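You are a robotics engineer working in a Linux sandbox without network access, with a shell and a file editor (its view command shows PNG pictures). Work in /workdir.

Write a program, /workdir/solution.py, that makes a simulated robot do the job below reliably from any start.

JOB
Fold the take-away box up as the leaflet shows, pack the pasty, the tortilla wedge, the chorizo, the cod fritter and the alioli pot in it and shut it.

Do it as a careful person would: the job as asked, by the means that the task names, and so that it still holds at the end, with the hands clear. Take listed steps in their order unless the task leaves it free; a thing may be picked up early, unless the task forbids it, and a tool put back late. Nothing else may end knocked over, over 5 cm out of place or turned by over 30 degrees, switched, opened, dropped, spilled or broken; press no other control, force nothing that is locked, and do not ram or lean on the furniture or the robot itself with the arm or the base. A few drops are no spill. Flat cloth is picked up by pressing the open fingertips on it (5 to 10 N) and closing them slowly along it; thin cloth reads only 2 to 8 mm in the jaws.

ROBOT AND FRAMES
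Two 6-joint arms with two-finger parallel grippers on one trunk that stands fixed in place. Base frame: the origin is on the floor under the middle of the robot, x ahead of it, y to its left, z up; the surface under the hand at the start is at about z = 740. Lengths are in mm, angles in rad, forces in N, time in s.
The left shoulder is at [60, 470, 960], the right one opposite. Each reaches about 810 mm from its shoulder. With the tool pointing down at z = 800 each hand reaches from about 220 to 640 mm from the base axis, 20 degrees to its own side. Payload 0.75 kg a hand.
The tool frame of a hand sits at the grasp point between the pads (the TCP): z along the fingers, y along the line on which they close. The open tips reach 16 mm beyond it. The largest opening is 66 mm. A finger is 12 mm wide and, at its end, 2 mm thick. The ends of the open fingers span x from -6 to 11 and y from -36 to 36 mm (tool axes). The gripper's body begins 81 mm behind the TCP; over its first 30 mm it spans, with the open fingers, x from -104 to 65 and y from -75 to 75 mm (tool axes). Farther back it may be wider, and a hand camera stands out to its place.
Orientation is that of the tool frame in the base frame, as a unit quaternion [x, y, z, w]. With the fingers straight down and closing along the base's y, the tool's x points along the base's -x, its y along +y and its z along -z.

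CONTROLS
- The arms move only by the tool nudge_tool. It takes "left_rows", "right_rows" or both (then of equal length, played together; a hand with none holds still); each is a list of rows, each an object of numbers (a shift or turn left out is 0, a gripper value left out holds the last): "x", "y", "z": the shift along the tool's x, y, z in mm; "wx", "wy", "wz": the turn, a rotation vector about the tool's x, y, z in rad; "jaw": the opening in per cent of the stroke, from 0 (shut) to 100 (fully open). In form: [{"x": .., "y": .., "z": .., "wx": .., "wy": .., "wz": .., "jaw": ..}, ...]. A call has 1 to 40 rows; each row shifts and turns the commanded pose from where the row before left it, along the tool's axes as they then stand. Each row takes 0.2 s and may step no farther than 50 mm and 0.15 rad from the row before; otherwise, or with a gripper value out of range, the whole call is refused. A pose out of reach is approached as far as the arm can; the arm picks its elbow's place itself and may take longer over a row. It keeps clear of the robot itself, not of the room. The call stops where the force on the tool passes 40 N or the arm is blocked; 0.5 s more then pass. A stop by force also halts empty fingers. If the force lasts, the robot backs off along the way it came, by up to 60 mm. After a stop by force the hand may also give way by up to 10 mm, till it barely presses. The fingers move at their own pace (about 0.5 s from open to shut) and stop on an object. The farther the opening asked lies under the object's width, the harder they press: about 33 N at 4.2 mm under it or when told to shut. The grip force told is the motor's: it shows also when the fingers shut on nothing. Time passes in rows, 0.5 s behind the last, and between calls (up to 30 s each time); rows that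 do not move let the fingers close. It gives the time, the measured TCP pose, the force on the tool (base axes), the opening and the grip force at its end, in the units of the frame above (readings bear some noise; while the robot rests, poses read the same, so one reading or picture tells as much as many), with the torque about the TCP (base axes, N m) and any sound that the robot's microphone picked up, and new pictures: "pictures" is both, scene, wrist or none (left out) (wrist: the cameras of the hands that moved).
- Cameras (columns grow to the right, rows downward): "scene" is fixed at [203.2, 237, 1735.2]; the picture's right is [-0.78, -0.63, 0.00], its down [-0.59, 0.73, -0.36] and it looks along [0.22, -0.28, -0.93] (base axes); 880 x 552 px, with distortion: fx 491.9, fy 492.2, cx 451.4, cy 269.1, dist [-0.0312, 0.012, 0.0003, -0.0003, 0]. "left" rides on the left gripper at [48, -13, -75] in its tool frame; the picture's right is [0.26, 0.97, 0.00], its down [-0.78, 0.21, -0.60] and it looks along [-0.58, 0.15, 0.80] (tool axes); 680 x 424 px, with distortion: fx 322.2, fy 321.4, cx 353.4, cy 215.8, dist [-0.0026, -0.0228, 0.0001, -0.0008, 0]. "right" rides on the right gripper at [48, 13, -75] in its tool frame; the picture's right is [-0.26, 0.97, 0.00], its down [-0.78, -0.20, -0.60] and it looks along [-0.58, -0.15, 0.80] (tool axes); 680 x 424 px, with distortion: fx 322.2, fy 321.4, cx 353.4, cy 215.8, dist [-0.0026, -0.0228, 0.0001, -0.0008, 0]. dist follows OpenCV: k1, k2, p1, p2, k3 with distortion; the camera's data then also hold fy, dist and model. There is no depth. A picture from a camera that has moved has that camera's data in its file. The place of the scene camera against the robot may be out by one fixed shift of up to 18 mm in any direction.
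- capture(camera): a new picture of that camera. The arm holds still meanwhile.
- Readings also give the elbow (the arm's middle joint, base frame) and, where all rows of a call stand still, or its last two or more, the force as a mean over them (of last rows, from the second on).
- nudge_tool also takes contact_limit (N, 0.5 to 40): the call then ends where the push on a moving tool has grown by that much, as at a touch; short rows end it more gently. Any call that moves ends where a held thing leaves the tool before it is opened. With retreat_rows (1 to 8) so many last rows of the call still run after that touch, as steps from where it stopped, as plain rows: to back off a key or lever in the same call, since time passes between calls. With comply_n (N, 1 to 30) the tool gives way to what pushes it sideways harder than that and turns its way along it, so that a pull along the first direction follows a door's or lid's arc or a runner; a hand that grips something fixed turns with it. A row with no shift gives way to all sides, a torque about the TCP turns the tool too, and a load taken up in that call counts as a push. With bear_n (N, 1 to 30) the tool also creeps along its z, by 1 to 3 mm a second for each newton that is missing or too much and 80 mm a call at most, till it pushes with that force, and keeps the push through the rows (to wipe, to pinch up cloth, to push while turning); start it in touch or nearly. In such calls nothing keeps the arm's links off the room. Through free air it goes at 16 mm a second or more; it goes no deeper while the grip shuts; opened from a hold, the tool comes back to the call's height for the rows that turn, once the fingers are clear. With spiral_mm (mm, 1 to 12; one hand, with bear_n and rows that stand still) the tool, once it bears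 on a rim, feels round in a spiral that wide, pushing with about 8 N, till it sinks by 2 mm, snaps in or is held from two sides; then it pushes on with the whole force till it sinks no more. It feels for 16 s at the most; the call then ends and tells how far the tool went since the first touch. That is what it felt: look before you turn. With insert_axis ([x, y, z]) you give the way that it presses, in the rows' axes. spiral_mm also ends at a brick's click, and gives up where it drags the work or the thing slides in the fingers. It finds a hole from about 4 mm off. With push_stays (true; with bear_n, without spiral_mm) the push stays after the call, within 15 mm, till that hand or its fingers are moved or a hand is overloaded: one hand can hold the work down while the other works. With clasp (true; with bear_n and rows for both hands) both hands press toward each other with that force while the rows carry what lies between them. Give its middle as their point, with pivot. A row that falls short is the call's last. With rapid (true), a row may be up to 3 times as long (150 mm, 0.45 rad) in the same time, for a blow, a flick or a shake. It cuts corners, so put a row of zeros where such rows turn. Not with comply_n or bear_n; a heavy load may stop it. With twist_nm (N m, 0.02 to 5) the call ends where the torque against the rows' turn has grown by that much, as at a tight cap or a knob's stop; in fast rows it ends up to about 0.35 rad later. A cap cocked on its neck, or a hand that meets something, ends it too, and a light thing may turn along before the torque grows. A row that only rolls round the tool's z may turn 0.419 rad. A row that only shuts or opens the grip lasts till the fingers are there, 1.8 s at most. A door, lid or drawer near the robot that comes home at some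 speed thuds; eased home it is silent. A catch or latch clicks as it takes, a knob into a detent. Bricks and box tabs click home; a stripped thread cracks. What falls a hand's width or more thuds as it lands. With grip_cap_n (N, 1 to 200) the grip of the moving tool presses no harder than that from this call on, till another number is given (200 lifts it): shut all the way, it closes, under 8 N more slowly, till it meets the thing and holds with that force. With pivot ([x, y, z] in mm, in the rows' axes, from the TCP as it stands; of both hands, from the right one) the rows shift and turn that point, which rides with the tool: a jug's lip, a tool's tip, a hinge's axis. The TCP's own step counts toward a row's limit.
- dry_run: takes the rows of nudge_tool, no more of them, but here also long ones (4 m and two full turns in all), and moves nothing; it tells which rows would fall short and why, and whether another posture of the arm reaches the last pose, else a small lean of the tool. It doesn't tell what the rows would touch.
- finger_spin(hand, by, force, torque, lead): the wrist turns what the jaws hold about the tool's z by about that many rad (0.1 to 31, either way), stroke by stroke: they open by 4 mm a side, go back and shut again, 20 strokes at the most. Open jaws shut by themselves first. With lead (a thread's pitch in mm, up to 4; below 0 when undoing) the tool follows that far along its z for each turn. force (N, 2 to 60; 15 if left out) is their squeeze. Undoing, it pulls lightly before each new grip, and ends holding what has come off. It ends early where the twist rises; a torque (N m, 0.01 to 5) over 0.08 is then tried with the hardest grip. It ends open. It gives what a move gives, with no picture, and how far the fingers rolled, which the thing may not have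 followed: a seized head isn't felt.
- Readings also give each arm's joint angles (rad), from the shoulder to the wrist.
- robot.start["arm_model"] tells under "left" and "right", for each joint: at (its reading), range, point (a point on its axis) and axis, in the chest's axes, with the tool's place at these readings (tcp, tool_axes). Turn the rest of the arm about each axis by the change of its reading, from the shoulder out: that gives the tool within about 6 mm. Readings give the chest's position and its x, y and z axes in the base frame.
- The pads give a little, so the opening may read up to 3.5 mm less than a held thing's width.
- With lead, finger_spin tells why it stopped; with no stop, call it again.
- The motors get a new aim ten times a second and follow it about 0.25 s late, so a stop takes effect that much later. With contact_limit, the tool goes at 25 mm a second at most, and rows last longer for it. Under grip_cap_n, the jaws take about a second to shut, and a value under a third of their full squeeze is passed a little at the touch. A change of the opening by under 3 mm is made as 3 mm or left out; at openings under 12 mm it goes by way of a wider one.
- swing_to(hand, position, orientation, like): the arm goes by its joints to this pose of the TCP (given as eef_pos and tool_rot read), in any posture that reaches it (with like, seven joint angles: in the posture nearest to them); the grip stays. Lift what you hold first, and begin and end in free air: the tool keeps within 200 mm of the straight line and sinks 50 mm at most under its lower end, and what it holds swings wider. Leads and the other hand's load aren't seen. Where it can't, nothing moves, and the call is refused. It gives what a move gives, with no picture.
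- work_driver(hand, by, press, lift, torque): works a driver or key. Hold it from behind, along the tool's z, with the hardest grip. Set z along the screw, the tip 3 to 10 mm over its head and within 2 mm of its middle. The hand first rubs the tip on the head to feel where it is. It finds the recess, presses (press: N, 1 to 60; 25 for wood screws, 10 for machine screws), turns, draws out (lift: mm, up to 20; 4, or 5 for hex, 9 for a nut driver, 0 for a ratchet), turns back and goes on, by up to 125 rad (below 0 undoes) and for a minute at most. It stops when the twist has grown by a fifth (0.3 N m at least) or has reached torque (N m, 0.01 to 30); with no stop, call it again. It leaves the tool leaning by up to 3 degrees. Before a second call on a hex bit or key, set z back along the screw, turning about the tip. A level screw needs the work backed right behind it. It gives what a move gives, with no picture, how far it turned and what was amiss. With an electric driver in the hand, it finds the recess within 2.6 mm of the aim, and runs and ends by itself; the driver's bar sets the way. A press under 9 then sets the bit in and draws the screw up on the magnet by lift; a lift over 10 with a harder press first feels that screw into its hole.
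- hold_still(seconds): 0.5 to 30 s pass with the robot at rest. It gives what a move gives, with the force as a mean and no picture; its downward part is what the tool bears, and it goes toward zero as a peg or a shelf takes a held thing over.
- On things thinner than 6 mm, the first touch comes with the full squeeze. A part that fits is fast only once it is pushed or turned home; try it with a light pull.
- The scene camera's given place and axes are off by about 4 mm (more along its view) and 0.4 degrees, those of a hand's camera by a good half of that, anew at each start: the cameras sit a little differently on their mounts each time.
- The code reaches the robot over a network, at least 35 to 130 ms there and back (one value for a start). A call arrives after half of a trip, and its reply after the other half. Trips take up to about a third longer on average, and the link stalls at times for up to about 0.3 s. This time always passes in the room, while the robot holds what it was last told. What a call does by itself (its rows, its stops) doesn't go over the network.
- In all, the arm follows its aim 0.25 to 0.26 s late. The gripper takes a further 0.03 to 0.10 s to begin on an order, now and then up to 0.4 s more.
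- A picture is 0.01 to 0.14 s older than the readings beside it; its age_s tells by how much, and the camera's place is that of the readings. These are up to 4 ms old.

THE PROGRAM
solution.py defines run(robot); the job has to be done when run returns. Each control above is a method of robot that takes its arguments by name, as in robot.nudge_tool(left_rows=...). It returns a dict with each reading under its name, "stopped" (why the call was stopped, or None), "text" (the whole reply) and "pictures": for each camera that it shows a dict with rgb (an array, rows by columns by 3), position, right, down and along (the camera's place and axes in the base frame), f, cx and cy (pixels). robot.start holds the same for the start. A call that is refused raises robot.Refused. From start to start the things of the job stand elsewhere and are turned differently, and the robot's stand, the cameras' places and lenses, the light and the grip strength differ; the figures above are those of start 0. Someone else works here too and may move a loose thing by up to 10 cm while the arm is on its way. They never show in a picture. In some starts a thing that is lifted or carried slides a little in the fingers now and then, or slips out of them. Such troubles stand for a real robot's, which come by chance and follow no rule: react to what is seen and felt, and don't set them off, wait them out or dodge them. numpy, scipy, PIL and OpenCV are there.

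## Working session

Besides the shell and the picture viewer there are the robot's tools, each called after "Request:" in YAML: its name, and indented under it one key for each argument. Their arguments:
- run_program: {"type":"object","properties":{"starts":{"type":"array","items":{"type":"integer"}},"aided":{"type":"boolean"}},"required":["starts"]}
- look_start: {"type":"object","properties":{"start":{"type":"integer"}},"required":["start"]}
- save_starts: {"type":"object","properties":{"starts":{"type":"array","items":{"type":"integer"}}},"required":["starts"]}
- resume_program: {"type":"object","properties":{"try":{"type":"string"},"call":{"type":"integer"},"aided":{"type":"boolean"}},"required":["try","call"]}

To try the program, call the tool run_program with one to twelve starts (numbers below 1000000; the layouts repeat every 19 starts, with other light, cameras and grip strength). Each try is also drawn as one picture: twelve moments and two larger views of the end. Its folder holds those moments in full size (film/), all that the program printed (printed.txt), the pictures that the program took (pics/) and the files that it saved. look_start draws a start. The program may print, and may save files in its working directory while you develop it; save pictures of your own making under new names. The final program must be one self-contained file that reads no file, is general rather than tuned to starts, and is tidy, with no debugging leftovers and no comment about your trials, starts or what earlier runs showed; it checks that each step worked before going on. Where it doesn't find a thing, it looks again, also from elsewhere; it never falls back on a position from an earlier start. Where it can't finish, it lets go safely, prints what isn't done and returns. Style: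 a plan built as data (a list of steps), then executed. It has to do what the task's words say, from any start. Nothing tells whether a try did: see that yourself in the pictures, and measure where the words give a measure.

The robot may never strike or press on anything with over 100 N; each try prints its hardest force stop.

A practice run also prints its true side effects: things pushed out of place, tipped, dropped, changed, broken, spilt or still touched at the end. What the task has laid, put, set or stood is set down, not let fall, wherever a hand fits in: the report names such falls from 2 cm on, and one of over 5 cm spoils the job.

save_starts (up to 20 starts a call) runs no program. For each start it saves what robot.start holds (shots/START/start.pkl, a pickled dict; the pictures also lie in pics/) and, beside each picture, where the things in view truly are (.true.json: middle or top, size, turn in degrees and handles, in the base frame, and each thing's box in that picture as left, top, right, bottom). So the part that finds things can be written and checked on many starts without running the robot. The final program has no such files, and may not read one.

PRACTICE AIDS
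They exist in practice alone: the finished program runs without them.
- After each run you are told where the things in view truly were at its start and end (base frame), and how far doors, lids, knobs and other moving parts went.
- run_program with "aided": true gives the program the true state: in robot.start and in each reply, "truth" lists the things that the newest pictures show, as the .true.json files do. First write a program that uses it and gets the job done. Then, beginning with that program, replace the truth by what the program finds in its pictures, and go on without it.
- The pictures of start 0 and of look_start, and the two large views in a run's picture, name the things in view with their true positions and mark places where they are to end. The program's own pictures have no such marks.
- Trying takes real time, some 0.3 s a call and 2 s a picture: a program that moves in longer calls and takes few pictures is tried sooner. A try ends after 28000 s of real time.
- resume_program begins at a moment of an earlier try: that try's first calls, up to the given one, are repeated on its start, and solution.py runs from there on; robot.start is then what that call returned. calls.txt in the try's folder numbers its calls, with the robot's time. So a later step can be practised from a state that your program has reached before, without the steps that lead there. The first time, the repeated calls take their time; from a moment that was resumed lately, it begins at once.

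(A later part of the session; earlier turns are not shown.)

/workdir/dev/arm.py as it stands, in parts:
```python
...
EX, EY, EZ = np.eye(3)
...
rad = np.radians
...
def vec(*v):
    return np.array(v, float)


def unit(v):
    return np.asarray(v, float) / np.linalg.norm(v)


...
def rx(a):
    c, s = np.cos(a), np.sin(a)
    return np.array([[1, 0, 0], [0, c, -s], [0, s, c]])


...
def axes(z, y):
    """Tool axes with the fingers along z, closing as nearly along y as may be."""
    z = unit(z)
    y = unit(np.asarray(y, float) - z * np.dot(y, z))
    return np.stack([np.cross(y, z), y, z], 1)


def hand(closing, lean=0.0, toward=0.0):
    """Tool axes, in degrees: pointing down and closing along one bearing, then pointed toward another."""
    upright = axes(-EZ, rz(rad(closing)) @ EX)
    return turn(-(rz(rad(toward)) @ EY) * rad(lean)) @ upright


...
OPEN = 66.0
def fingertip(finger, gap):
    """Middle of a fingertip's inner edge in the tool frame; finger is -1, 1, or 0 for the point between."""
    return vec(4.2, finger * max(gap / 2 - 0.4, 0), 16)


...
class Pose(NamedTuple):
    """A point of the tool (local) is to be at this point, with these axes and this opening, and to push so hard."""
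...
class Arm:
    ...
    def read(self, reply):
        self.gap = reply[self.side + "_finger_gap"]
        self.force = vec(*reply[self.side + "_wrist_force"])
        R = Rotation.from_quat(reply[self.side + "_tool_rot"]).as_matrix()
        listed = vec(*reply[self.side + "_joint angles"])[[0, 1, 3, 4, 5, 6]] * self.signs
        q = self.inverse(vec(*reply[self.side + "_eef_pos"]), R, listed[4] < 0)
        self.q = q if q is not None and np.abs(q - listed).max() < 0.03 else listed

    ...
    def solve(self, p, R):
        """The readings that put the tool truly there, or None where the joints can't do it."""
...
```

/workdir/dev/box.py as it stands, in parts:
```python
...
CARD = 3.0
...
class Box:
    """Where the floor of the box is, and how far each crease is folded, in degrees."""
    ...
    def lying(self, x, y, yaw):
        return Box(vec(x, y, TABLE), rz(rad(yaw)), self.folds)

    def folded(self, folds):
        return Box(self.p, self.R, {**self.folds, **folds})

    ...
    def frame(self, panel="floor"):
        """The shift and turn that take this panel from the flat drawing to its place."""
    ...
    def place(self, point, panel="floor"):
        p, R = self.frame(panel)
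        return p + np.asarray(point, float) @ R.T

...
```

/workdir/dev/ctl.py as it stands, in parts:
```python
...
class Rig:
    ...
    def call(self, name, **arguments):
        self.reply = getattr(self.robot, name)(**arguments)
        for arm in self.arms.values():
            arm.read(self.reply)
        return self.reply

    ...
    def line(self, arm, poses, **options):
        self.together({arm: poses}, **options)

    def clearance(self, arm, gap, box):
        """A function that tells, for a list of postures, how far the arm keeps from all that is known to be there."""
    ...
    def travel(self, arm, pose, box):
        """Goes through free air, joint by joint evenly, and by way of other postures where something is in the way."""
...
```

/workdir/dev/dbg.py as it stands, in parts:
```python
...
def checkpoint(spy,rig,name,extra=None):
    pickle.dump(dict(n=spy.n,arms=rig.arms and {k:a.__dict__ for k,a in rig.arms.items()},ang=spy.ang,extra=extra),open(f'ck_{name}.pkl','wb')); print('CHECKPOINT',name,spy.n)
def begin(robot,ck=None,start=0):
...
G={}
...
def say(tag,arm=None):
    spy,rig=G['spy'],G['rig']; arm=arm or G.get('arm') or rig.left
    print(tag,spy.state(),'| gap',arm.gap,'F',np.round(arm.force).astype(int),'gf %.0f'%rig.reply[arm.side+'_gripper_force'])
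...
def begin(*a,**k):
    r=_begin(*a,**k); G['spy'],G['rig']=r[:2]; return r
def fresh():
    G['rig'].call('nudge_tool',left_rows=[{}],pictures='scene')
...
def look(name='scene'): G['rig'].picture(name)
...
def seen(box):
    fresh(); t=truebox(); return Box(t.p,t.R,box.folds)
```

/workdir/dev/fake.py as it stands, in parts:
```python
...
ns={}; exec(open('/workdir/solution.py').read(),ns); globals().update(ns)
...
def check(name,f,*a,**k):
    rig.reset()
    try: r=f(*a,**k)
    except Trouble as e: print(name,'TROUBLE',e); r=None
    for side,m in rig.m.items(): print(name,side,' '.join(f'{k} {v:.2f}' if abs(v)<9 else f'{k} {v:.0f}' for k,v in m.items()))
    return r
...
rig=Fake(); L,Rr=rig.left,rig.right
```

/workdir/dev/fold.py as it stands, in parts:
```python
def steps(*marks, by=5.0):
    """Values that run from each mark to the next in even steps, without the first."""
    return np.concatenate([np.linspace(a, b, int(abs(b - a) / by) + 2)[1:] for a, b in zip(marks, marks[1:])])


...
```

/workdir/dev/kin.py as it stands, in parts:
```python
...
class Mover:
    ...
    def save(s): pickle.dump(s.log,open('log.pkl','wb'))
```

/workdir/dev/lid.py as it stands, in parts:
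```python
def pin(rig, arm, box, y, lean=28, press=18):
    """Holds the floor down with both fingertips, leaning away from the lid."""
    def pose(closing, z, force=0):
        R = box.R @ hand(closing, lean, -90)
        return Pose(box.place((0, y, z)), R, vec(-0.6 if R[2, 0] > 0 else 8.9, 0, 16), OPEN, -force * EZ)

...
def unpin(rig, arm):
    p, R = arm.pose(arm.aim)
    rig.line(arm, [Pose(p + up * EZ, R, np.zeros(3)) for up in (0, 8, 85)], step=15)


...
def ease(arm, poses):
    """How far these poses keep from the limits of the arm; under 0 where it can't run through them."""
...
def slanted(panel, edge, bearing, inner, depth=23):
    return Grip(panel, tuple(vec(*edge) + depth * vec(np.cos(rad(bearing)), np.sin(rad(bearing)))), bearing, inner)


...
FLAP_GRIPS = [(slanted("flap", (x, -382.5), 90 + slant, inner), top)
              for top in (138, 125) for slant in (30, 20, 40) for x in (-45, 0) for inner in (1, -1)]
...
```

View /workdir/view/a.png

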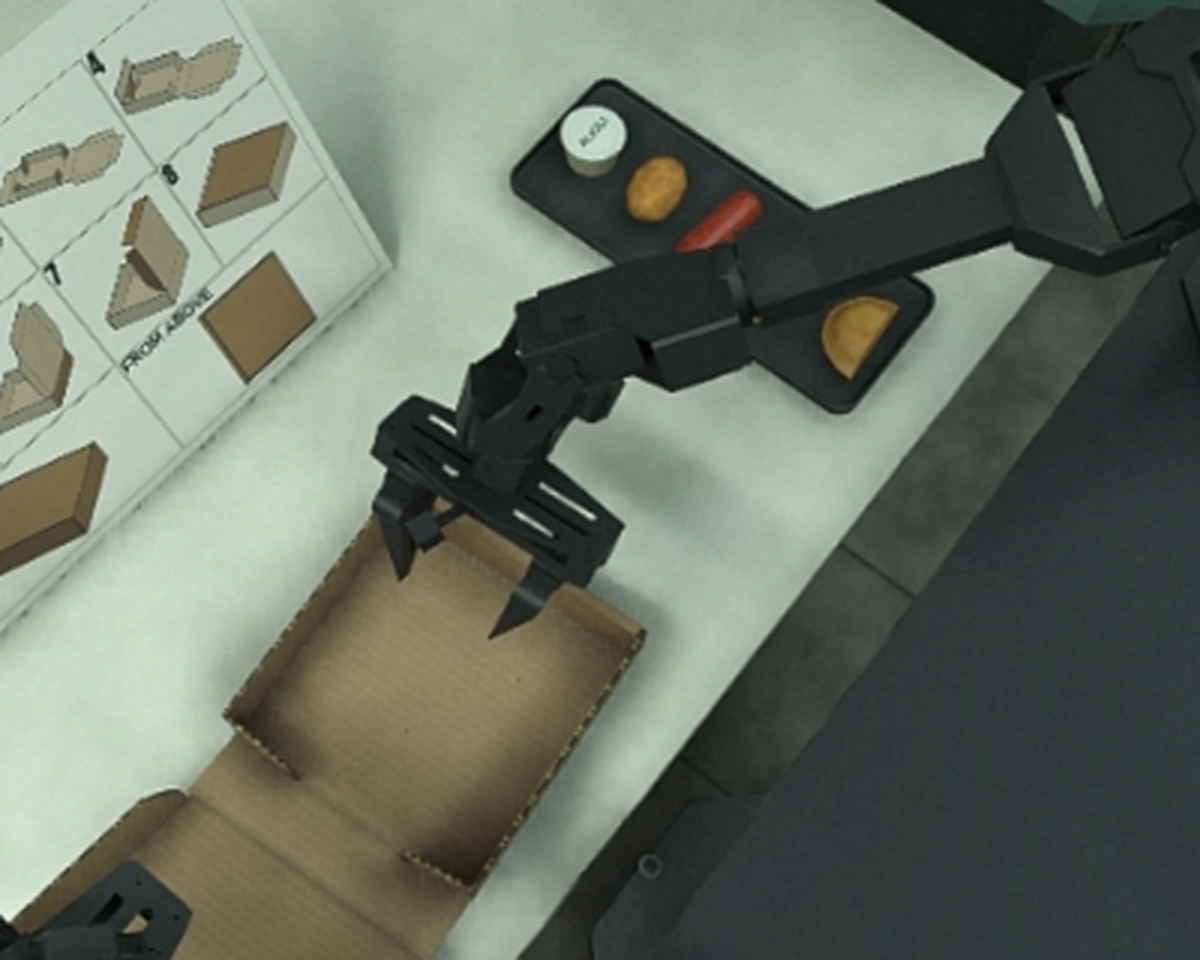

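```bash
cd /workdir/dev; cat > close.py <<'E'


def sweep(make, keys, per):
    """Poses made from values that run evenly from each key to the next."""
    poses = []
    for a, b in zip(keys, keys[1:]):
        count = int(np.abs(np.subtract(b, a) / per).max()) + 1
        poses += [make(*values) for values in np.linspace(a, b, count + 1)[1:]]
    return poses


def shut(rig, box):
    left, right = rig.left, rig.right

    def wall(z, gap):
        return Pose(box.place((0, 98, z)), box.R @ hand(RSIGN * 90, 18, -90), gap=gap)

    rig.travel(right, wall(90, 30), box)
    rig.line(right, [wall(30, 30)], step=15)
    rig.line(right, [wall(30, 0)] * 3, grip_cap_n=200); say('wall', right)

    def behind(back, lid, r, dip, gap, push=0, off=0):
        shape = box.folded({"back": back, "lid": lid})
        R = box.R @ axes(rx(-rad(dip)) @ EY, LSIGN * rx(-rad(dip)) @ EZ)
        return Pose(shape.place((0, -149.5 - r, -off), "lid"), R, fingertip(LSIGN, gap), gap, push * shape.frame("lid")[1][:, 2])

    back, lid = box.folds["back"], box.folds["lid"]
    start = behind(back, lid, 175, 10, 30, 0, 12)
    rig.travel(left, start._replace(point=start.point - 50 * box.R[:, 1]), box)
    rig.line(left, [start]); say('under')
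    keys = [(back, lid, 175, 10, 30, 0, 12), (back, lid, 175, 10, 30, 0, 0), (50, 25, 160, 10, 30, 2, 0), (88, 25, 110, 20, 50, 3, 0)]
    for a, b in zip(keys, keys[1:]):
        rig.line(left, sweep(behind, [a, b], (4, 4, 10, 5, 10, 2, 4))); say(str(b))
    look()
    rig.line(right, [wall(30, 30)] * 2 + [wall(90, 30)])
    rig.line(right, [Pose(box.place((0, 190, 110)), box.R @ hand(RSIGN * 90, 25, -90), gap=OPEN)]); say('left wall')
    keys = [keys[-1], (90, 38, 80, 30, 66, 4, 0), (90, 45, 70, 36, 66, 4, 0), (90, 52, 62, 42, 66, 4, 0), (90, 64, 57, 48, 66, 4, 0)]
    for a, b in zip(keys, keys[1:]):
        rig.line(left, sweep(behind, [a, b], (4, 2, 10, 5, 10, 2, 4))); say(str(b))
    look()
    return box.folded({"back": 90, "lid": 64})


RSIGN, LSIGN = 1, 1
E
cat > f4.py <<'E'
from fake import *
rig.call=lambda *a,**k:None
ns['look']=lambda *a:None
BASE={'near side':89,'far side':89,'near front ear':90,'far front ear':90,'near back ear':84,'far back ear':84,'front':90,'rim':85,'liner':95,'back':19,'lid':18,'near wing':80,'far wing':74,'flap':76}
for pos in ((391,96,-175),(370,25,-180)):
  b=Box(None,None,BASE).lying(*pos)
  for r in (1,-1):
    ns['RSIGN']=ns['LSIGN']=r
    rig.travel(Rr,Pose(vec(340,-330,960),hand(90)),None); rig.travel(L,Pose(vec(340,400,1000),hand(90)),None)
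    check(f'shut {pos} {r}',shut,rig,b)
E
../build.sh arm.py ctl.py box.py fold.py lid.py close.py; python3 f4.py
```

```text
shut (391, 96, -175) 1 right jump 0.10 table 99 stand 122 reach 532 q4 0.85 lim 0.22 xmax 425 rows 53
shut (391, 96, -175) 1 left jump 0.07 table 40 stand 72 reach 423 q4 0.62 lim 0.55 xmax 399 rows 83
shut (391, 96, -175) -1 right jump 0.11 table 99 stand 169 reach 538 q4 0.87 lim 0.36 xmax 471 rows 47
shut (391, 96, -175) -1 left jump 0.06 table 40 stand 119 reach 387 q4 0.63 lim 0.49 xmax 446 rows 80
shut (370, 25, -180) 1 right jump 0.09 table 99 stand 92 reach 456 q4 0.66 lim 0.13 xmax 390 rows 55
shut (370, 25, -180) 1 left jump 0.07 table 40 stand 92 reach 387 q4 0.59 lim 0.41 xmax 400 rows 80
shut (370, 25, -180) -1 right jump 0.09 table 99 stand 139 reach 462 q4 0.68 lim 0.59 xmax 437 rows 37
shut (370, 25, -180) -1 left jump 0.05 table 40 stand 139 reach 388 q4 0.60 lim 0.55 xmax 446 rows 78
```

```bash
cd /workdir/dev; cat > close.py <<'E'


def sweep(make, keys, per):
    """Poses made from values that run evenly from each key to the next."""
    poses = []
    for a, b in zip(keys, keys[1:]):
        count = int(np.abs(np.subtract(b, a) / per).max()) + 1
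        poses += [make(*values) for values in np.linspace(a, b, count + 1)[1:]]
    return poses


def shut(rig, box):
    left, right = rig.left, rig.right

    def stop(off, z):
        return Pose(box.place((0, 104 + off, z)), box.R @ hand(RSIGN * 90, 45, -90), gap=0)

    rig.travel(right, stop(30, 70), box)
    rig.line(right, [stop(12, 27), stop(2, 27)], step=15); say('stop', right)

    def behind(back, lid, r, dip, push=0, off=0):
        shape = box.folded({"back": back, "lid": lid})
        R = box.R @ axes(rx(-rad(dip)) @ EY, LSIGN * rx(-rad(dip)) @ EZ)
        gap = np.interp(r, (100, 150), (OPEN, 30))
        return Pose(shape.place((0, -149.5 - r, -off), "lid"), R, fingertip(LSIGN, gap), gap, push * shape.frame("lid")[1][:, 2])

    back, lid = box.folds["back"], box.folds["lid"]
    start = behind(back, lid, 175, 10, 0, 12)
    rig.travel(left, start._replace(point=start.point - 50 * box.R[:, 1]), box)
    rig.line(left, [start]); say('under')
    keys = [(back, lid, 175, 10, 0, 12), (back, lid, 175, 10, 0, 0), (50, 22, 150, 10, 1, 0), (75, 25, 90, 18, 2, 0), (91, 33, 52, 28, 4, 0),
            (91, 40, 53, 33, 5, 0), (91, 46, 53, 37, 5, 0), (91, 52, 54, 42, 5, 0), (91, 62, 55, 50, 5, 0)]
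    for a, b in zip(keys, keys[1:]):
        rig.line(left, sweep(behind, [a, b], (4, 2, 10, 5, 2, 4)), loose=True); say(str(b))
    look()

    def vee(lid, flap, off=0, wide=0, down=0):
        shape = box.folded({"back": 90, "lid": lid, "flap": flap})
        top, face = shape.place((0, -302.5, 0), "lid"), shape.place((0, -369.5, -wide), "flap")
        gap = np.linalg.norm(face - top) + 0.8
        R = axes(np.cross(face - top, box.R[:, 0]), RSIGN * (face - top))
        return Pose(top - off * R[:, 2], R, fingertip(-RSIGN, gap), gap, -down * EZ)

    rig.line(right, [stop(40, 70)])
    rig.travel(right, vee(62, 76, 50, 10), box.folded({"back": 90, "lid": 62}))
    keys = [(62, 76, 50, 10, 0), (62, 76, 0, 10, 0), (70, 76, 0, 6, 1), (72, 108, 0, 0, 2), (78, 108, 0, 0, 2), (81.5, 106, 0, 0, 2)]
    for a, b in zip(keys, keys[1:]):
        rig.line(right, sweep(vee, [a, b], (2, 5, 10, 5, 2)), loose=True); say(str(b), right)
    look()

    def press(lid, down):
        shape = box.folded({"back": 90, "lid": lid})
        return Pose(shape.place((0, -302.5, 0), "lid"), box.R @ hand(RSIGN * 90, 4, -90), fingertip(-RSIGN, OPEN), OPEN, -down * EZ)

    rig.line(right, [press(81.5, 2)], loose=True); say('open', right)
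    for lid, down in ((85, 4), (90, 4), (90, 12), (90, 20)):
        rig.line(right, [press(lid, down)], step=4, loose=True); say(str((lid, down)), right)
    for arm in (left, right):
        p, R = arm.pose(arm.aim)
        rig.line(arm, [Pose(p - off * R[:, 2], R, np.zeros(3)) for off in (0, 10, 90)], step=15); say('off', arm)
    return box.folded({"back": 90, "lid": 90})


RSIGN, LSIGN = -1, -1
E
cat > e11.py <<'E'
def run(robot):
    spy,rig,f=begin(robot,ck='064_start0/ck_wings.pkl'); L,R=rig.left,rig.right
    G['hide']=('earFf','earNf','top','inner','front')
    try:
        b=seen(Box(None,None,f))
        b=shut(rig,b); rig.call('hold_still',seconds=10); fresh(); say('end')
    except Trouble as e: print(e)
    finally: pickle.dump(spy.log,open('log.pkl','wb'))
E
../build.sh arm.py ctl.py box.py fold.py lid.py close.py; python3 f4.py; ../build.sh arm.py ctl.py box.py fold.py lid.py close.py dbg.py e11.py
```

```text
shut (391, 96, -175) 1 TROUBLE the right hand can't reach [392.  37. 931.]
shut (391, 96, -175) 1 right jump 0.06 table 43 stand 126 reach 468 q4 0.65 lim 0.21 xmax 443 rows 50
shut (391, 96, -175) 1 left jump 0.07 table 40 stand 72 reach 423 q4 0.60 lim 0.48 xmax 405 rows 81
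shut (391, 96, -175) -1 TROUBLE the right hand can't reach [400.  38. 931.]
shut (391, 96, -175) -1 right jump 0.05 table 43 stand 152 reach 474 q4 0.66 lim 0.43 xmax 488 rows 33
shut (391, 96, -175) -1 left jump 0.06 table 40 stand 119 reach 387 q4 0.61 lim 0.49 xmax 451 rows 78
shut (370, 25, -180) 1 right jump 0.20 table 43 stand 87 reach 572 q4 0.58 lim 0.17 xmax 404 rows 177
shut (370, 25, -180) 1 left jump 0.07 table 40 stand 92 reach 387 q4 0.57 lim 0.18 xmax 401 rows 86
shut (370, 25, -180) -1 right jump 0.20 table 43 stand 127 reach 576 q4 0.60 lim 0.45 xmax 450 rows 128
shut (370, 25, -180) -1 left jump 0.06 table 40 stand 139 reach 389 q4 0.59 lim 0.55 xmax 446 rows 84
```

```bash
cd /workdir/dev; cat >> lid.py <<'E'


def carry(rig, arm, box, goal):
    """Takes the pinned box along over the table."""
    p, R = arm.pose(arm.aim)
    swing = goal.R @ box.R.T
    rig.line(arm, [Pose(goal.p + swing @ (p - box.p), swing @ R, np.zeros(3), push=arm.push * 0.7)], step=10)
    return goal
E
cat > e11.py <<'E'
def run(robot):
    spy,rig,f=begin(robot,ck='064_start0/ck_wings.pkl'); L,R=rig.left,rig.right
    G['hide']=('earFf','earNf','top','inner','front')
    try:
        b=seen(Box(None,None,f))
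        pin(rig,R,b,35); b=carry(rig,R,b,b.lying(370,25,-180)); unpin(rig,R); b=seen(b)
        checkpoint(spy,rig,'moved',b.folds)
        b=shut(rig,b); rig.call('hold_still',seconds=10); fresh(); say('end')
    except Trouble as e: print(e)
    finally: pickle.dump(spy.log,open('log.pkl','wb'))
E
../build.sh arm.py ctl.py box.py fold.py lid.py close.py dbg.py e11.py
```

```text
(no output)
```

Request:
resume_program:
  try: "064_start0"
  call: 183
  aided: true

```text
start 0: the program ran to its end; ended at 550 s after 24 calls; force stops 1, the hardest at 50 N; side effects: tapas box lid is still touched; tapas box flap is still touched; picture: runs/065_start0/film.png
truly, at the start (base frame, mm): take-away box middle [458.0, 229.0, 741.0], turned 180.0 degrees; pasty middle [328.0, -305.0, 754.0], turned -86.0 degrees; take-away box inside top [458.0, 227.0, 743.0], turned 180.0 degrees; tortilla wedge middle [390.0, -305.0, 757.0], turned -90.0 degrees; chorizo middle [452.0, -305.0, 756.0], turned -96.0 degrees; cod fritter middle [510.0, -305.0, 758.0], turned -82.0 degrees; alioli pot middle [572.0, -305.0, 759.0], turned -90.0 degrees; black order tray middle [450.0, -305.0, 746.0], turned -90.0 degrees; take-away box right back ear middle [338.0, 104.0, 741.0], turned to 0.0 degrees (shut 90.0, open 0.0); take-away box right lid wing middle [347.0, -20.0, 741.0], turned to 0.0 degrees (shut 90.0, open 0.0); take-away box lid flap middle [458.0, -133.0, 741.0], turned to 0.0 degrees (shut 90.0, open 0.0); take-away box back wall middle [458.0, 103.0, 741.0], turned to -0.0 degrees (shut 90.0, open 0.0); take-away box lid middle [458.0, -17.0, 741.0], turned to 0.0 degrees (shut 90.0, open 0.0); take-away box right side middle [338.0, 229.0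, 741.0], turned to 0.0 degrees (shut 90.0, open 0.0); take-away box left lid wing middle [569.0, -21.0, 741.0], turned to 0.0 degrees (shut 90.0, open 0.0); take-away box left back ear middle [578.0, 104.0, 741.0], turned to 0.0 degrees (shut 90.0, open 0.0)
truly, at the end (base frame, mm): take-away box middle [402.0, 8.0, 741.0], turned 8.0 degrees; pasty middle [328.0, -305.0, 754.0], turned -86.0 degrees; tortilla wedge middle [390.0, -305.0, 757.0], turned -90.0 degrees; chorizo middle [452.0, -305.0, 756.0], turned -96.0 degrees; cod fritter middle [510.0, -305.0, 758.0], turned -82.0 degrees; alioli pot middle [572.0, -305.0, 759.0], turned -90.0 degrees; take-away box lid flap middle [405.0, -9.0, 921.0], turned to 114.3 degrees (shut 90.0, open 0.0); take-away box back wall middle [388.0, 114.0, 765.0], turned to 77.0 degrees (shut 90.0, open 0.0); take-away box lid middle [395.0, 59.0, 864.0], turned to 51.8 degrees (shut 90.0, open 0.0); take-away box left back ear middle [320.0, 96.0, 766.0], turned to 88.4 degrees (shut 90.0, open 0.0); take-away box right lid wing middle [493.0, 56.0, 855.0], turned to 76.9 degrees (shut 90.0, open 0.0); take-away box left lid wing middle [301.0, 30.0, 855.0], turned to 72.3 degrees (shut 90.0, open 0.0); take-away box right side middle [499.0, 21.0, 766.0], turned to 88.6 degrees (shut 90.0, open 0.0); take-away box wall top middle [416.0, -90.0, 790.0], turned to 81.7 degrees (shut 90.0, open 0.0); take-away box left side middle [306.0, -5.0, 766.0], turned to 88.6 degrees (shut 90.0, open 0.0); take-away box inner wall middle [415.0, -86.0, 767.0], turned to 97.4 degrees (shut 90.0, open 0.0)
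truly, parts that move: take-away box right back ear turns from 90 (shut) to 0 (open) degrees: 0 at the start, 0 to 89.2 on the way, 89.2 at the end; take-away box right lid wing turns from 90 (shut) to 0 (open) degrees: 0 at the start, 0 to 140.1 on the way, 76.9 at the end; take-away box lid flap turns from 90 (shut) to 0 (open) degrees: 0 at the start, -18.4 to 134.4 on the way, 114.3 at the end; take-away box back wall turns from 90 (shut) to 0 (open) degrees: -0 at the start, -0 to 85.6 on the way, 77 at the end; take-away box lid turns from 90 (shut) to 0 (open) degrees: 0 at the start, 0 to 57.4 on the way, 51.8 at the end; take-away box right side turns from 90 (shut) to 0 (open) degrees: 0 at the start, 0 to 88.8 on the way, 88.6 at the end; take-away box left lid wing turns from 90 (shut) to 0 (open) degrees: 0 at the start, -0.2 to 131.6 on the way, 72.3 at the end; take-away box left back ear turns from 90 (shut) to 0 (open) degrees: 0 at the start, 0 to 89.2 on the way, 88.4 at the end
CHECKPOINT moved 190
stop #192 box [374, 26, 741] y0 t0 wingN=80 flap=76 lid=19 sideN=89 sideF=89 | gap 0.0 F [-5 -5  3] gf 26
under #195 box [374, 26, 741] y0 t0 wingN=80 flap=76 lid=19 sideN=89 wingF=74 | gap 29.7 F [ 6  2 -8] gf 0
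(18.8, 17.7, 175, 10, 0, 0) #196 box [374, 26, 741] y0 t0 wingN=80 flap=76 lid=21 sideN=89 wingF=74 | gap 29.7 F [ 4  1 -8] gf 0
(50, 22, 150, 10, 1, 0) #197 box [373, 22, 742] y0 t0 wingN=80 flap=76 lid=39 sideN=89 wingF=74 | gap 29.7 F [-1  1 -6] gf 0
(75, 25, 90, 18, 2, 0) #198 box [374, 22, 741] y0 t0 earNb=87 wingN=80 back=49 lid=57 wingF=74 | gap 66.1 F [-6  3  4] gf 0
(91, 33, 52, 28, 4, 0) #199 box [374, 21, 741] y0 t0 earNb=89 wingN=80 back=82 lid=42 earFb=89 | gap 66.1 F [-6  5  4] gf 0
(91, 40, 53, 33, 5, 0) #200 box [373, 21, 741] y1 t0 earNb=89 wingN=80 back=83 lid=46 earFb=89 | gap 66.1 F [-1  2 -5] gf 0
(91, 46, 53, 37, 5, 0) #201 box [375, 20, 741] y0 t0 earNb=89 wingN=80 back=84 lid=47 earFb=89 | gap 66.1 F [-3  4 -1] gf 0
(91, 52, 54, 42, 5, 0) #202 box [378, 18, 741] y0 t0 earNb=89 wingN=79 back=85 lid=47 earFb=89 | gap 66.1 F [-3  6  2] gf 0
(91, 62, 55, 50, 5, 0) #203 box [383, 15, 741] y0 t0 earNb=89 wingN=78 back=86 lid=46 earFb=89 | gap 66.1 F [-4 10  9] gf 0
stopped in row 6 (right hand): the force on the tool passed its limit at 50 N (the readings are from after the stop); the commanded pose is now the measured one
```

```bash
cd /workdir; ls runs/065_start0/pics runs/065_start0/film; python3 -c "
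from PIL import Image
import glob
f=sorted(glob.glob('runs/065_start0/pics/*scene.png'))[-1]
im=Image.open(f).crop((300,120,600,380)).resize((1050,910),Image.LANCZOS); im.save('view/a.png')"
```

```text
runs/065_start0/film:
00_318s.png
01_339s.png
02_360s.png
03_407s.png
04_432s.png
05_460s.png
06_487s.png
07_494s.png
08_495s.png
09_531s.png
10_539s.png
11_550s.png

runs/065_start0/pics:
230_scene.json
230_scene.png
231_scene.json
231_scene.png
237_scene.json
237_scene.png
252_scene.json
252_scene.png
```

View /workdir/view/a.png

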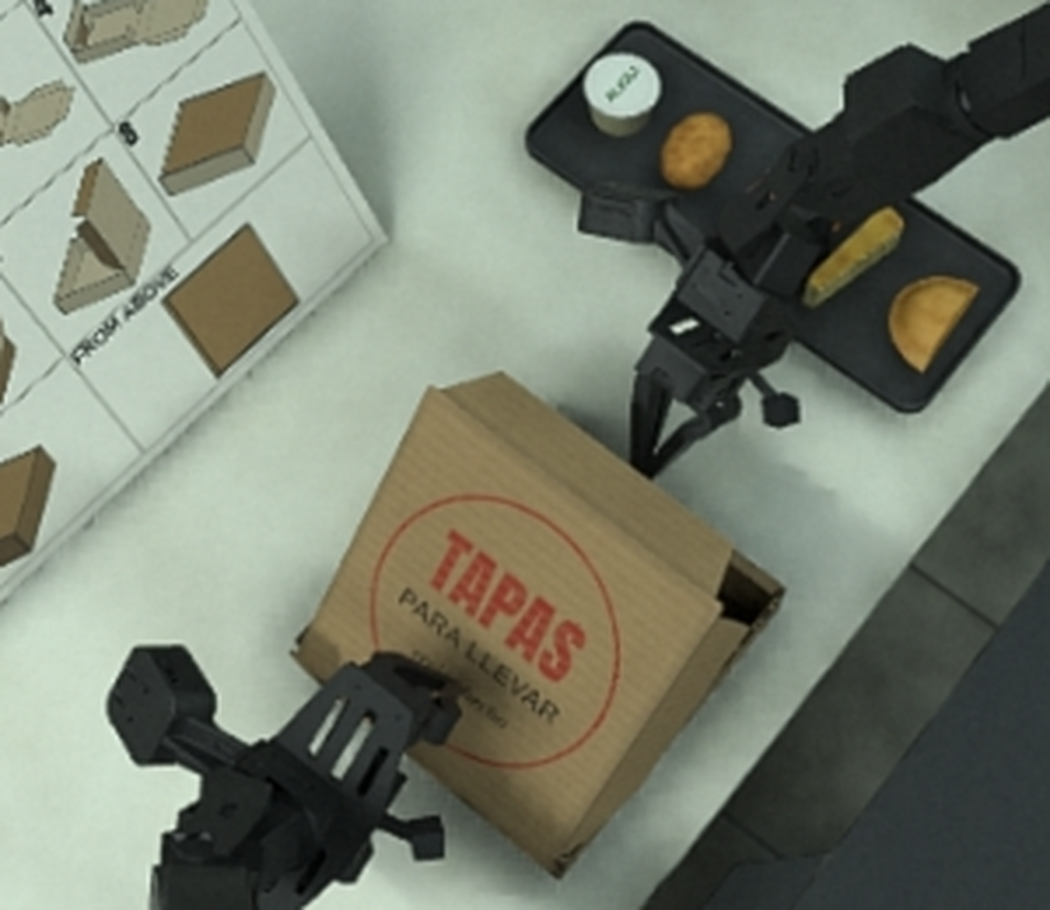

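View /workdir/runs/065_start0/film.png

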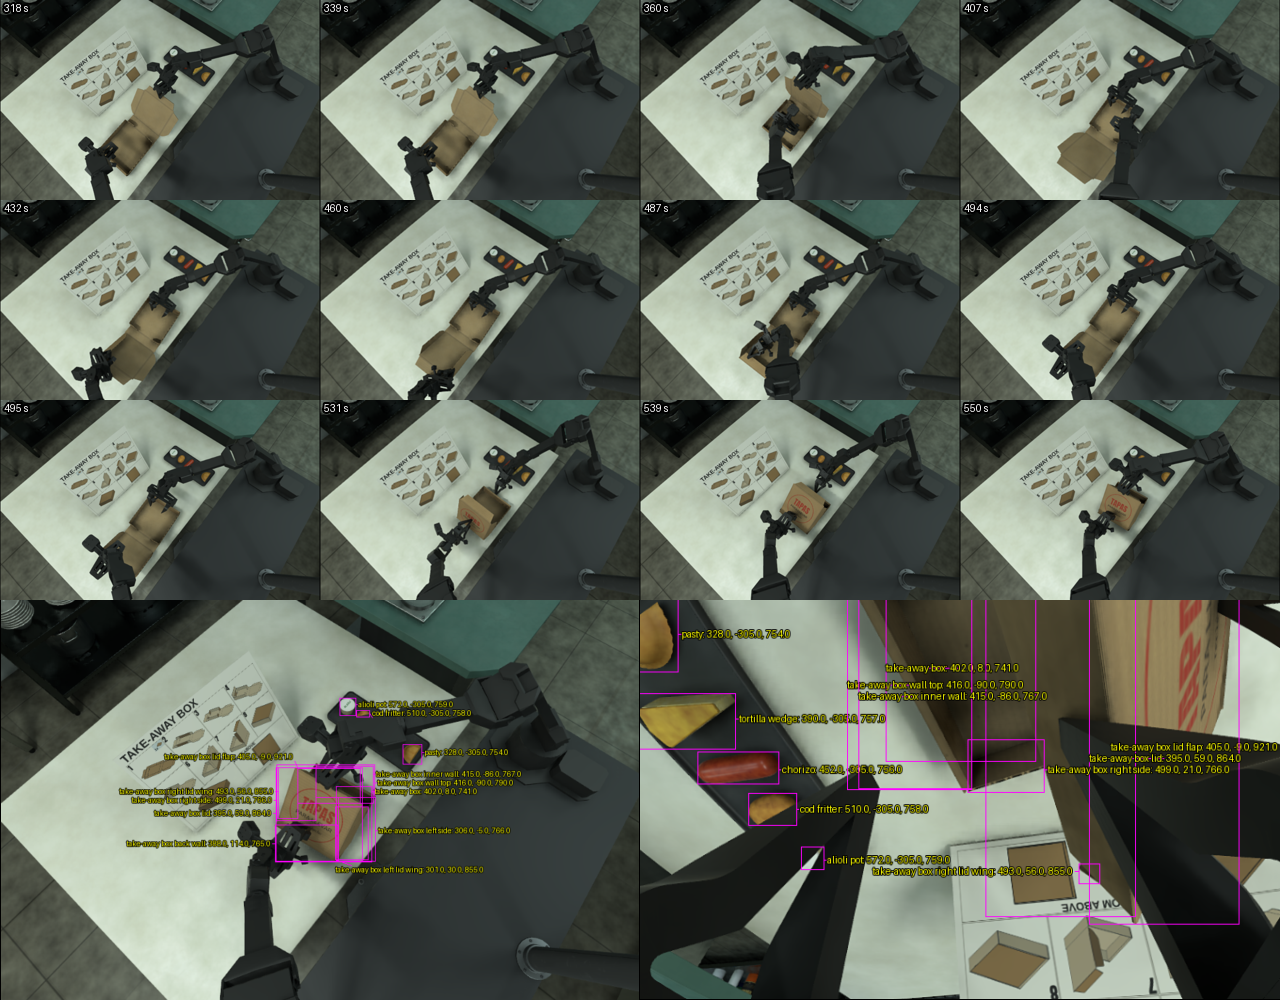

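```bash
cd /workdir; grep -v "^ " runs/064_start0/printed.txt | tail -22 | cut -c1-200; cat dev/srch.py dev/lg.py
```

```text
(58, 25, -4) #139 box [396, 141, 741] y180 t0 flap=-5 back=52 lid=33 | gap 1.7 F [-12 -14 -10] gf 33
(30, 31, 0) #141 box [396, 141, 741] y180 t0 back=30 lid=32 | gap 1.7 F [ 5  7 -1] gf 34
free #142 box [396, 141, 741] y180 t0 back=17 | gap 65.5 F [ 1  1 -4] gf 0
back #145 box [396, 141, 741] y180 t0 back=17 | gap 65.8 F [ 1 -1 -4] gf 0
shut #149 box [399, 141, 741] y180 t0 back=17 | gap 2.0 F [ 5 -4  7] gf 33
turned #151 box [389, 98, 743] y6 t1 back=19 | gap 1.7 F [ 6 -9 -5] gf 33
free #152 box [389, 98, 741] y6 t0 back=19 lid=23 | gap 39.8 F [ 0  0 -6] gf 0
turned #153 box [389, 98, 741] y6 t0 back=19 lid=23 | gap 39.8 F [-1 -2 -5] gf 0
CHECKPOINT turned 158
Grip(panel='near wing', spot=(np.float64(-119.61311331329725), np.float64(-302.15492089815706)), bearing=65, inner=1) 144 1.0
shut #162 box [389, 97, 741] y6 t0 lid=23 | gap 2.0 F [11  1  0] gf 33
over #163 box [389, 97, 741] y5 t0 wingN=140 flap=-15 lid=24 | gap 2.0 F [ 7  0 -4] gf 33
free #165 box [389, 97, 741] y5 t0 wingN=80 flap=-4 lid=21 | gap 29.7 F [ 1  0 -6] gf 0
Grip(panel='far wing', spot=(np.float64(122.04716196264202), np.float64(-300.78370599535145)), bearing=105, inner=-1) 138 1.0
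shut #170 box [389, 97, 741] y5 t0 flap=-4 lid=22 | gap 1.7 F [0 5 3] gf 33
over #171 box [391, 97, 741] y5 t0 flap=-18 lid=14 wingF=130 | gap 2.2 F [-12   6   2] gf 33
free #173 box [391, 96, 741] y5 t0 flap=-7 wingF=74 | gap 29.7 F [-1  0 -5] gf 0
Grip(panel='flap', spot=(np.float64(-52.86646329649038), np.float64(-360.8870697219241)), bearing=110, inner=-1) 138 1.0
shut #177 box [391, 96, 741] y5 t0 wingN=80 flap=-2 lid=17 | gap 1.7 F [0 0 3] gf 33
over #178 box [391, 96, 741] y5 t0 wingN=80 flap=134 lid=18 | gap 2.0 F [-3  2  2] gf 33
free #180 box [391, 96, 741] y5 t0 wingN=80 flap=76 lid=18 | gap 29.7 F [ 0  0 -5] gf 0
CHECKPOINT wings 183
exec(open('/workdir/dev/arm.py').read()); exec(open('/workdir/dev/box.py').read())
import pickle,itertools
start=pickle.load(open('/workdir/shots/0/start.pkl','rb'))
A={s:Arm(s,start) for s in ('left','right')}
def cloud(gap):
    P=[]
    for L in (30,50,70,90):
        for s in (1,-1):
            for x in (-.6-.354*min(L,50),8.9+.21*min(L,50)): P+= [(x,s*(gap/2+2.9+.4*L),16-L),(x,s*gap/2,16-L)]
    P+=[(x,y,z) for x,y in ((-25,75),(-25,-75),(25,75),(25,-75),(0,75),(0,-75),(-104,25),(-104,-25),(65,30),(65,-30),(-65,25),(-65,-25),(0,0)) for z in (-81,-111)]
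    P+=[(48+a,b,-62) for a in (-15,15) for b in (-32,32)]
    P+=[(x,y,z) for x in (-35,35) for y in (-35,35) for z in (-150,-200,-230)]
    return np.array(P,float)
def grip(box,panel,xy,bearing,inner,skew=0):
    p,R=box.frame(panel); d=rz(rad(bearing))@EX
    parent,point,out,_=PANELS[panel]
    return p+R@vec(*xy,1.5), R@turn(np.cross(out,EZ)*rad(skew))@axes(d,inner*EZ)
def panel_clear(box,B,skip=()):
    m=1e9
    for n,(_,_,_,o) in PANELS.items():
        if n in skip: continue
        p,R=box.frame(n); l=(B-p)@R; lo,hi=o.min(0),o.max(0)
        d=np.linalg.norm(np.c_[np.maximum(np.maximum(lo-l[:,:2],l[:,:2]-hi),0),l[:,2]-1.5],axis=1).min(); m=min(m,d)
    return m
def score(side,path,leaf=595):
    a=A[side]; m=dict(reach=1e9,q4lo=9,lim=9,jump=0,table=1e9,stand=1e9,leaf=1e9); last=None
    for (pt,R),gap in path:
        p=pt-R@fingertip(0,0); q=a.inverse(p,R)
        if q is None: return -99,m
        B=p+cloud(gap)@R.T
        m['reach']=min(m['reach'],585-np.linalg.norm(p-R[:,2]*WRIST_TO_TCP-a.shoulder)); m['q4lo']=min(m['q4lo'],q[4])
        m['lim']=min(m['lim'],np.minimum(q-JOINT_RANGE[:,0],JOINT_RANGE[:,1]-q).min())
        if last is not None: m['jump']=max(m['jump'],np.abs(q-last).max())
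        last=q
        m['table']=min(m['table'],B[:,2].min()-740); m['stand']=min(m['stand'],np.maximum(B[:,0]-170,B[:,2]-833).min()); m['leaf']=min(m['leaf'],leaf-(B[:,0]-.36*(B[:,2]-740)).max())
    s=min(m['reach']/30,(m['q4lo']-.3)/.2,(m['lim']-.04)/.15,(.9-m['jump'])/.3,m['table']/25,m['stand']/25,m['leaf']/25)
    return s,m
def fmt(m): return ' '.join(f'{k} {v:.2f}' if abs(v)<5 else f'{k} {v:.0f}' for k,v in m.items())
def down(x,y,yaw,pitch,folds={}):
    return Box(None,None,{**folds,'lid':pitch}).lying(x,y,yaw).tipped(vec(0,-149.5,0),EX,pitch)
exec(open('/workdir/dev/arm.py').read())
import pickle,sys
np.set_printoptions(precision=1,suppress=True,linewidth=200)
run=sys.argv[1]; side=sys.argv[4] if len(sys.argv)>4 else 'left'; s=int(run.split('start')[1])
L=pickle.load(open(f'/workdir/runs/{run}/log.pkl','rb')); st=pickle.load(open(f'/workdir/shots/{s%19}/start.pkl','rb'))
a=Arm(side,st); E=pickle.load(open('/workdir/dev/errs.pkl','rb'))
if s in E: a.errors=E[s][side]
for i in range(int(sys.argv[2]),int(sys.argv[3])+1):
    n,k,r=L[i-1]
    if side+'_eef_pos' not in r: continue
    a.read(r); g=a.gap; b=[t for t in r.get('truth',[]) if t['name']=='take-away box']
    print(i,a.point(fingertip(1,g)),a.point(fingertip(-1,g)),'F',a.force,'g',g,r[side+'_gripper_force'], len(k.get(side+'_rows',[])),b and b[0]['centre'][:2],'STOP' if r['stopped'] else '')
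```

```bash
cd /workdir/dev; cat >> lid.py <<'E'


def sweep(make, keys, per):
    """Poses made from values that run evenly from each key to the next."""
    poses = []
    for a, b in zip(keys, keys[1:]):
        count = int(np.abs(np.subtract(b, a) / per).max()) + 1
        poses += [make(*values) for values in np.linspace(a, b, count + 1)[1:]]
    return poses


def nip_wing(rig, box, where, sign, top=158):
    """Takes the wing and the lid by their outer faces and presses the crease between them."""
    arm, wing = rig.left, where + " wing"

    def poses(slant, inner):
        def at(angle, wide, back):
            shape = box.folded({wing: angle})
            a, b = shape.place((sign * 120, -300, -wide), wing), shape.place((sign * 64, -300, -wide), "lid")
            down, inward = shape.frame("lid")[1][:, 1], unit((a + b) / 2 - shape.place((sign * 92, -300, CARD / 2), "lid"))
            R = axes(np.cos(rad(slant)) * down + np.sin(rad(slant)) * inward, inner * (a - b))
            return Pose((a + b) / 2 - back * R[:, 2], R, gap=min(np.linalg.norm(a - b) + 0.8, OPEN))

        rest = box.folds[wing]
        return ([at(rest, 12, 70)], sweep(at, [(rest, 12, 70), (rest, 12, 0), (rest, 0, 0), (top, 0, 0)], (6, 4, 15)),
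                sweep(at, [(top, 0, 0), (100, 3, 0), (92, 12, 0), (92, 12, 70)], (12, 6, 25)))

    choice = max(((slant, inner) for slant in (40, 32, 25, 18) for inner in (1, -1)),
                 key=lambda c: min(ease(arm, sum(poses(*c), [])), 1) + c[0] / 40)
    (ready,), fold, leave = poses(*choice); print(choice, ease(arm, fold))
    rig.travel(arm, ready, box)
    rig.line(arm, fold, step=30, loose=True); say('nipped')
    rig.call("hold_still", seconds=3)
    rig.line(arm, leave, step=30, loose=True); say('free')
    return box.folded({wing: 91})
E
python3 - <<'E'
s=open('close.py').read()
i=s.index('def sweep'); j=s.index('def shut')
open('close.py','w').write(s[:i]+s[j:])
E
cat > f4.py <<'E'
from fake import *
rig.call=lambda *a,**k:None
ns['look']=lambda *a:None; ns['print']=print
BASE={'near side':89,'far side':89,'near front ear':90,'far front ear':90,'near back ear':84,'far back ear':84,'front':90,'rim':85,'liner':95,'back':19,'lid':18,'near wing':80,'far wing':74,'flap':0}
for pos in ((391,96,-175),(370,25,-180),(380,70,-170),(380,70,-160)):
    b=Box(None,None,BASE).lying(*pos)
    rig.travel(Rr,Pose(vec(340,-330,960),hand(90)),None); rig.travel(L,Pose(vec(340,400,1000),hand(90)),None)
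    for w in (('near',-1),('far',1)): check(f'nip {pos}',nip_wing,rig,b,*w)
E
../build.sh arm.py ctl.py box.py fold.py lid.py close.py; python3 f4.py
```

```text
(40, -1) 1.023493742700271
nip (391, 96, -175) left jump 0.09 table 14 stand 222 reach 534 q4 1.42 lim 0.17 xmax 585 rows 70
(32, -1) 0.9404819291715949
nip (391, 96, -175) left jump 0.16 table 36 stand 4.67 reach 529 q4 1.10 lim 0.17 xmax 581 rows 91
(40, -1) 0.9489932360240294
nip (370, 25, -180) left jump 0.09 table 14 stand 210 reach 539 q4 1.42 lim 0.17 xmax 600 rows 68
(32, 1) 1.0451766832695997
nip (370, 25, -180) left jump 0.18 table 23 stand -26 reach 539 q4 1.10 lim 0.21 xmax 596 rows 73
(40, -1) 1.7148594413219325
nip (380, 70, -170) left jump 0.07 table 14 stand 197 reach 502 q4 1.46 lim 0.21 xmax 542 rows 74
(18, -1) 0.8299402495708597
nip (380, 70, -170) left jump 0.22 table 30 stand 11 reach 511 q4 0.93 lim 0.15 xmax 552 rows 94
(40, -1) 2.421392338079656
nip (380, 70, -160) left jump 0.06 table 14 stand 130 reach 423 q4 1.46 lim 0.38 xmax 457 rows 68
(40, 1) -inf
nip (380, 70, -160) TROUBLE the left hand finds no free way
```

```bash
cd /workdir/dev; cat > s6.py <<'E'
from fake import *
import itertools
BASE={'near side':89,'far side':89,'near front ear':90,'far front ear':90,'near back ear':84,'far back ear':84,'front':90,'rim':85,'liner':95}
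def merit(arm,poses,gap):
    e=ease(arm,poses)
    if e<-1: return -9
    q=[arm.solve(p.point-p.axes@p.local,p.axes) for p in poses]
    return min(e,rig.clearance(arm,gap,None)(q).min()/20)
def nip(box,where,sign,slant,inner):
    wing=where+' wing'
    def at(angle, wide, back):
        shape = box.folded({wing: angle})
        a, b = shape.place((sign * 120, -300, -wide), wing), shape.place((sign * 64, -300, -wide), "lid")
        down, inward = shape.frame("lid")[1][:, 1], unit((a + b) / 2 - shape.place((sign * 92, -300, CARD / 2), "lid"))
        R = axes(np.cos(rad(slant)) * down + np.sin(rad(slant)) * inward, inner * (a - b))
        return Pose((a + b) / 2 - back * R[:, 2], R)
    return [at(75,0,60)]+[at(a,0,0) for a in (75,100,130,158)]
def swing(box,g,top): return [g.pose(box,back=45)]+[g.pose(box.folded({g.panel:a})) for a in steps(0,top,by=12)]
for (bk,ld) in ((19,20),(33,25),(50,28)):
  for pos in itertools.product((370,400),(25,90),(-180,-170)):
    b=Box(None,None,{**BASE,'back':bk,'lid':ld}).lying(*pos)
    Rm=b.R@hand(0,28,-90); Rr.q=Rr.aim=Rr.solve(b.place((0,35,19)),Rm)
    if Rr.q is None: Rm=b.R@hand(180,28,-90); Rr.q=Rr.aim=Rr.solve(b.place((0,35,19)),Rm)
    out=''
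    for where,sign in (('near',-1),('far',1)):
        out+=' | sw '+' '.join('%4.1f'%max(merit(L,swing(b,slanted(where+' wing',(sign*(126+s/7.5),-323),90+sign*s,i),t),3) for i in (1,-1)) for s,t in ((15,135),(30,146),(45,153),(55,155)))
        out+=' nip '+' '.join('%4.1f'%max(merit(L,nip(b,where,sign,s,i),45) for i in (1,-1)) for s in (20,35))
    out+=' | flap %.1f'%max(merit(L,swing(b,g,t),3) for g,t in FLAP_GRIPS)
    print(bk+ld,pos,out)
E
python3 s6.py
```

```text
39 (370, 25, -180)  | sw  1.6  0.8 -9.0 -9.0 nip  2.0  1.6 | sw  1.1 -9.0 -9.0 -9.0 nip  1.5  0.8 | flap 1.2
39 (370, 25, -170)  | sw  1.5 -0.2 -9.0  0.2 nip  2.1  2.1 | sw -9.0 -9.0  0.7  0.7 nip  0.4 -9.0 | flap 0.6
39 (370, 90, -180)  | sw  1.7  1.1 -9.0 -9.0 nip  2.0  1.4 | sw  1.3  0.5 -9.0 -9.0 nip  1.7  0.8 | flap 1.3
39 (370, 90, -170)  | sw  1.6  0.6 -9.0 -9.0 nip  2.0  2.1 | sw -9.0 -9.0 -9.0  0.5 nip  0.6 -9.0 | flap 0.9
39 (400, 25, -180)  | sw  1.3  0.2 -9.0 -9.0 nip  1.9  0.5 | sw  1.5 -0.2 -9.0 -9.0 nip  1.7  1.5 | flap 1.2
39 (400, 25, -170)  | sw  1.6  0.1 -9.0 -9.0 nip  2.1  2.1 | sw  0.4 -9.0  0.5  0.7 nip  0.9 -9.0 | flap 0.8
39 (400, 90, -180)  | sw  1.6  0.2 -9.0 -9.0 nip  1.9  0.5 | sw  1.6  0.8 -9.0 -9.0 nip  1.8  1.5 | flap 1.4
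39 (400, 90, -170)  | sw  1.7  0.7 -9.0 -9.0 nip  2.0  2.1 | sw  0.5 -9.0 -9.0 -9.0 nip  1.1 -0.2 | flap 1.0
58 (370, 25, -180)  | sw  1.9  0.7 -9.0 -9.0 nip  2.0  2.2 | sw  0.9  0.7  1.5  1.5 nip  0.7 -9.0 | flap 0.9
58 (370, 25, -170)  | sw  1.8  1.3  0.9 -9.0 nip  2.1  2.2 | sw  0.8  1.7  1.9  1.8 nip -9.0 -9.0 | flap 0.9
58 (370, 90, -180)  | sw  1.8  0.7 -9.0 -9.0 nip  2.0  2.1 | sw  1.5  0.3  0.8  0.6 nip  1.4  0.5 | flap 1.1
58 (370, 90, -170)  | sw  1.8  1.2  0.7 -9.0 nip  2.1  2.2 | sw  1.1  1.4  1.5  1.5 nip  0.5 -9.0 | flap 0.9
58 (400, 25, -180)  | sw  1.2 -9.0 -9.0 -9.0 nip  2.0  1.8 | sw  1.0  0.4  1.4  1.5 nip  0.8  0.2 | flap 1.0
58 (400, 25, -170)  | sw  1.9  1.4  0.1 -9.0 nip  2.1  2.2 | sw  0.7  1.3  1.9  1.9 nip -0.6 -9.0 | flap 0.8
58 (400, 90, -180)  | sw  1.2 -9.0 -9.0 -9.0 nip  2.0  1.8 | sw  1.5  0.4  0.8  0.6 nip  1.4  0.7 | flap 1.1
58 (400, 90, -170)  | sw  1.9  1.2 -9.0 -9.0 nip  2.1  2.2 | sw  1.0  1.2  1.4  1.5 nip  0.6 -9.0 | flap 0.9
78 (370, 25, -180)  | sw  1.4 -9.0 -9.0 -9.0 nip  2.0  1.7 | sw  1.9  2.0  1.2 -9.0 nip  1.2 -9.0 | flap 0.5
78 (370, 25, -170)  | sw  2.1  0.8 -9.0 -9.0 nip  2.0  2.2 | sw  2.0  2.2  1.3  0.4 nip  1.2  0.1 | flap -9.0
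78 (370, 90, -180)  | sw  2.0 -9.0 -9.0 -9.0 nip  2.0  1.8 | sw  1.8  1.9  1.6  0.8 nip  1.1 -9.0 | flap 0.8
78 (370, 90, -170)  | sw  2.1  1.2 -9.0 -9.0 nip  2.0  2.1 | sw  2.0  2.1  1.9  1.0 nip  1.3 -0.6 | flap 0.4
78 (400, 25, -180)  | sw -9.0 -9.0 -9.0 -9.0 nip  2.0  1.1 | sw  1.9  2.0  0.8 -9.0 nip  1.2 -1.0 | flap 0.7
78 (400, 25, -170)  | sw  2.1 -9.0 -9.0 -9.0 nip  2.0  2.2 | sw  2.0  2.1  1.1 -9.0 nip  1.2 -0.0 | flap 0.3
78 (400, 90, -180)  | sw  0.9 -9.0 -9.0 -9.0 nip  2.0  1.3 | sw  1.8  1.8  1.4  0.5 nip  1.2 -9.0 | flap 1.0
78 (400, 90, -170)  | sw  2.1  0.5 -9.0 -9.0 nip  2.0  2.1 | sw  1.9  2.1  1.6  0.7 nip  1.2 -9.0 | flap 0.4
```

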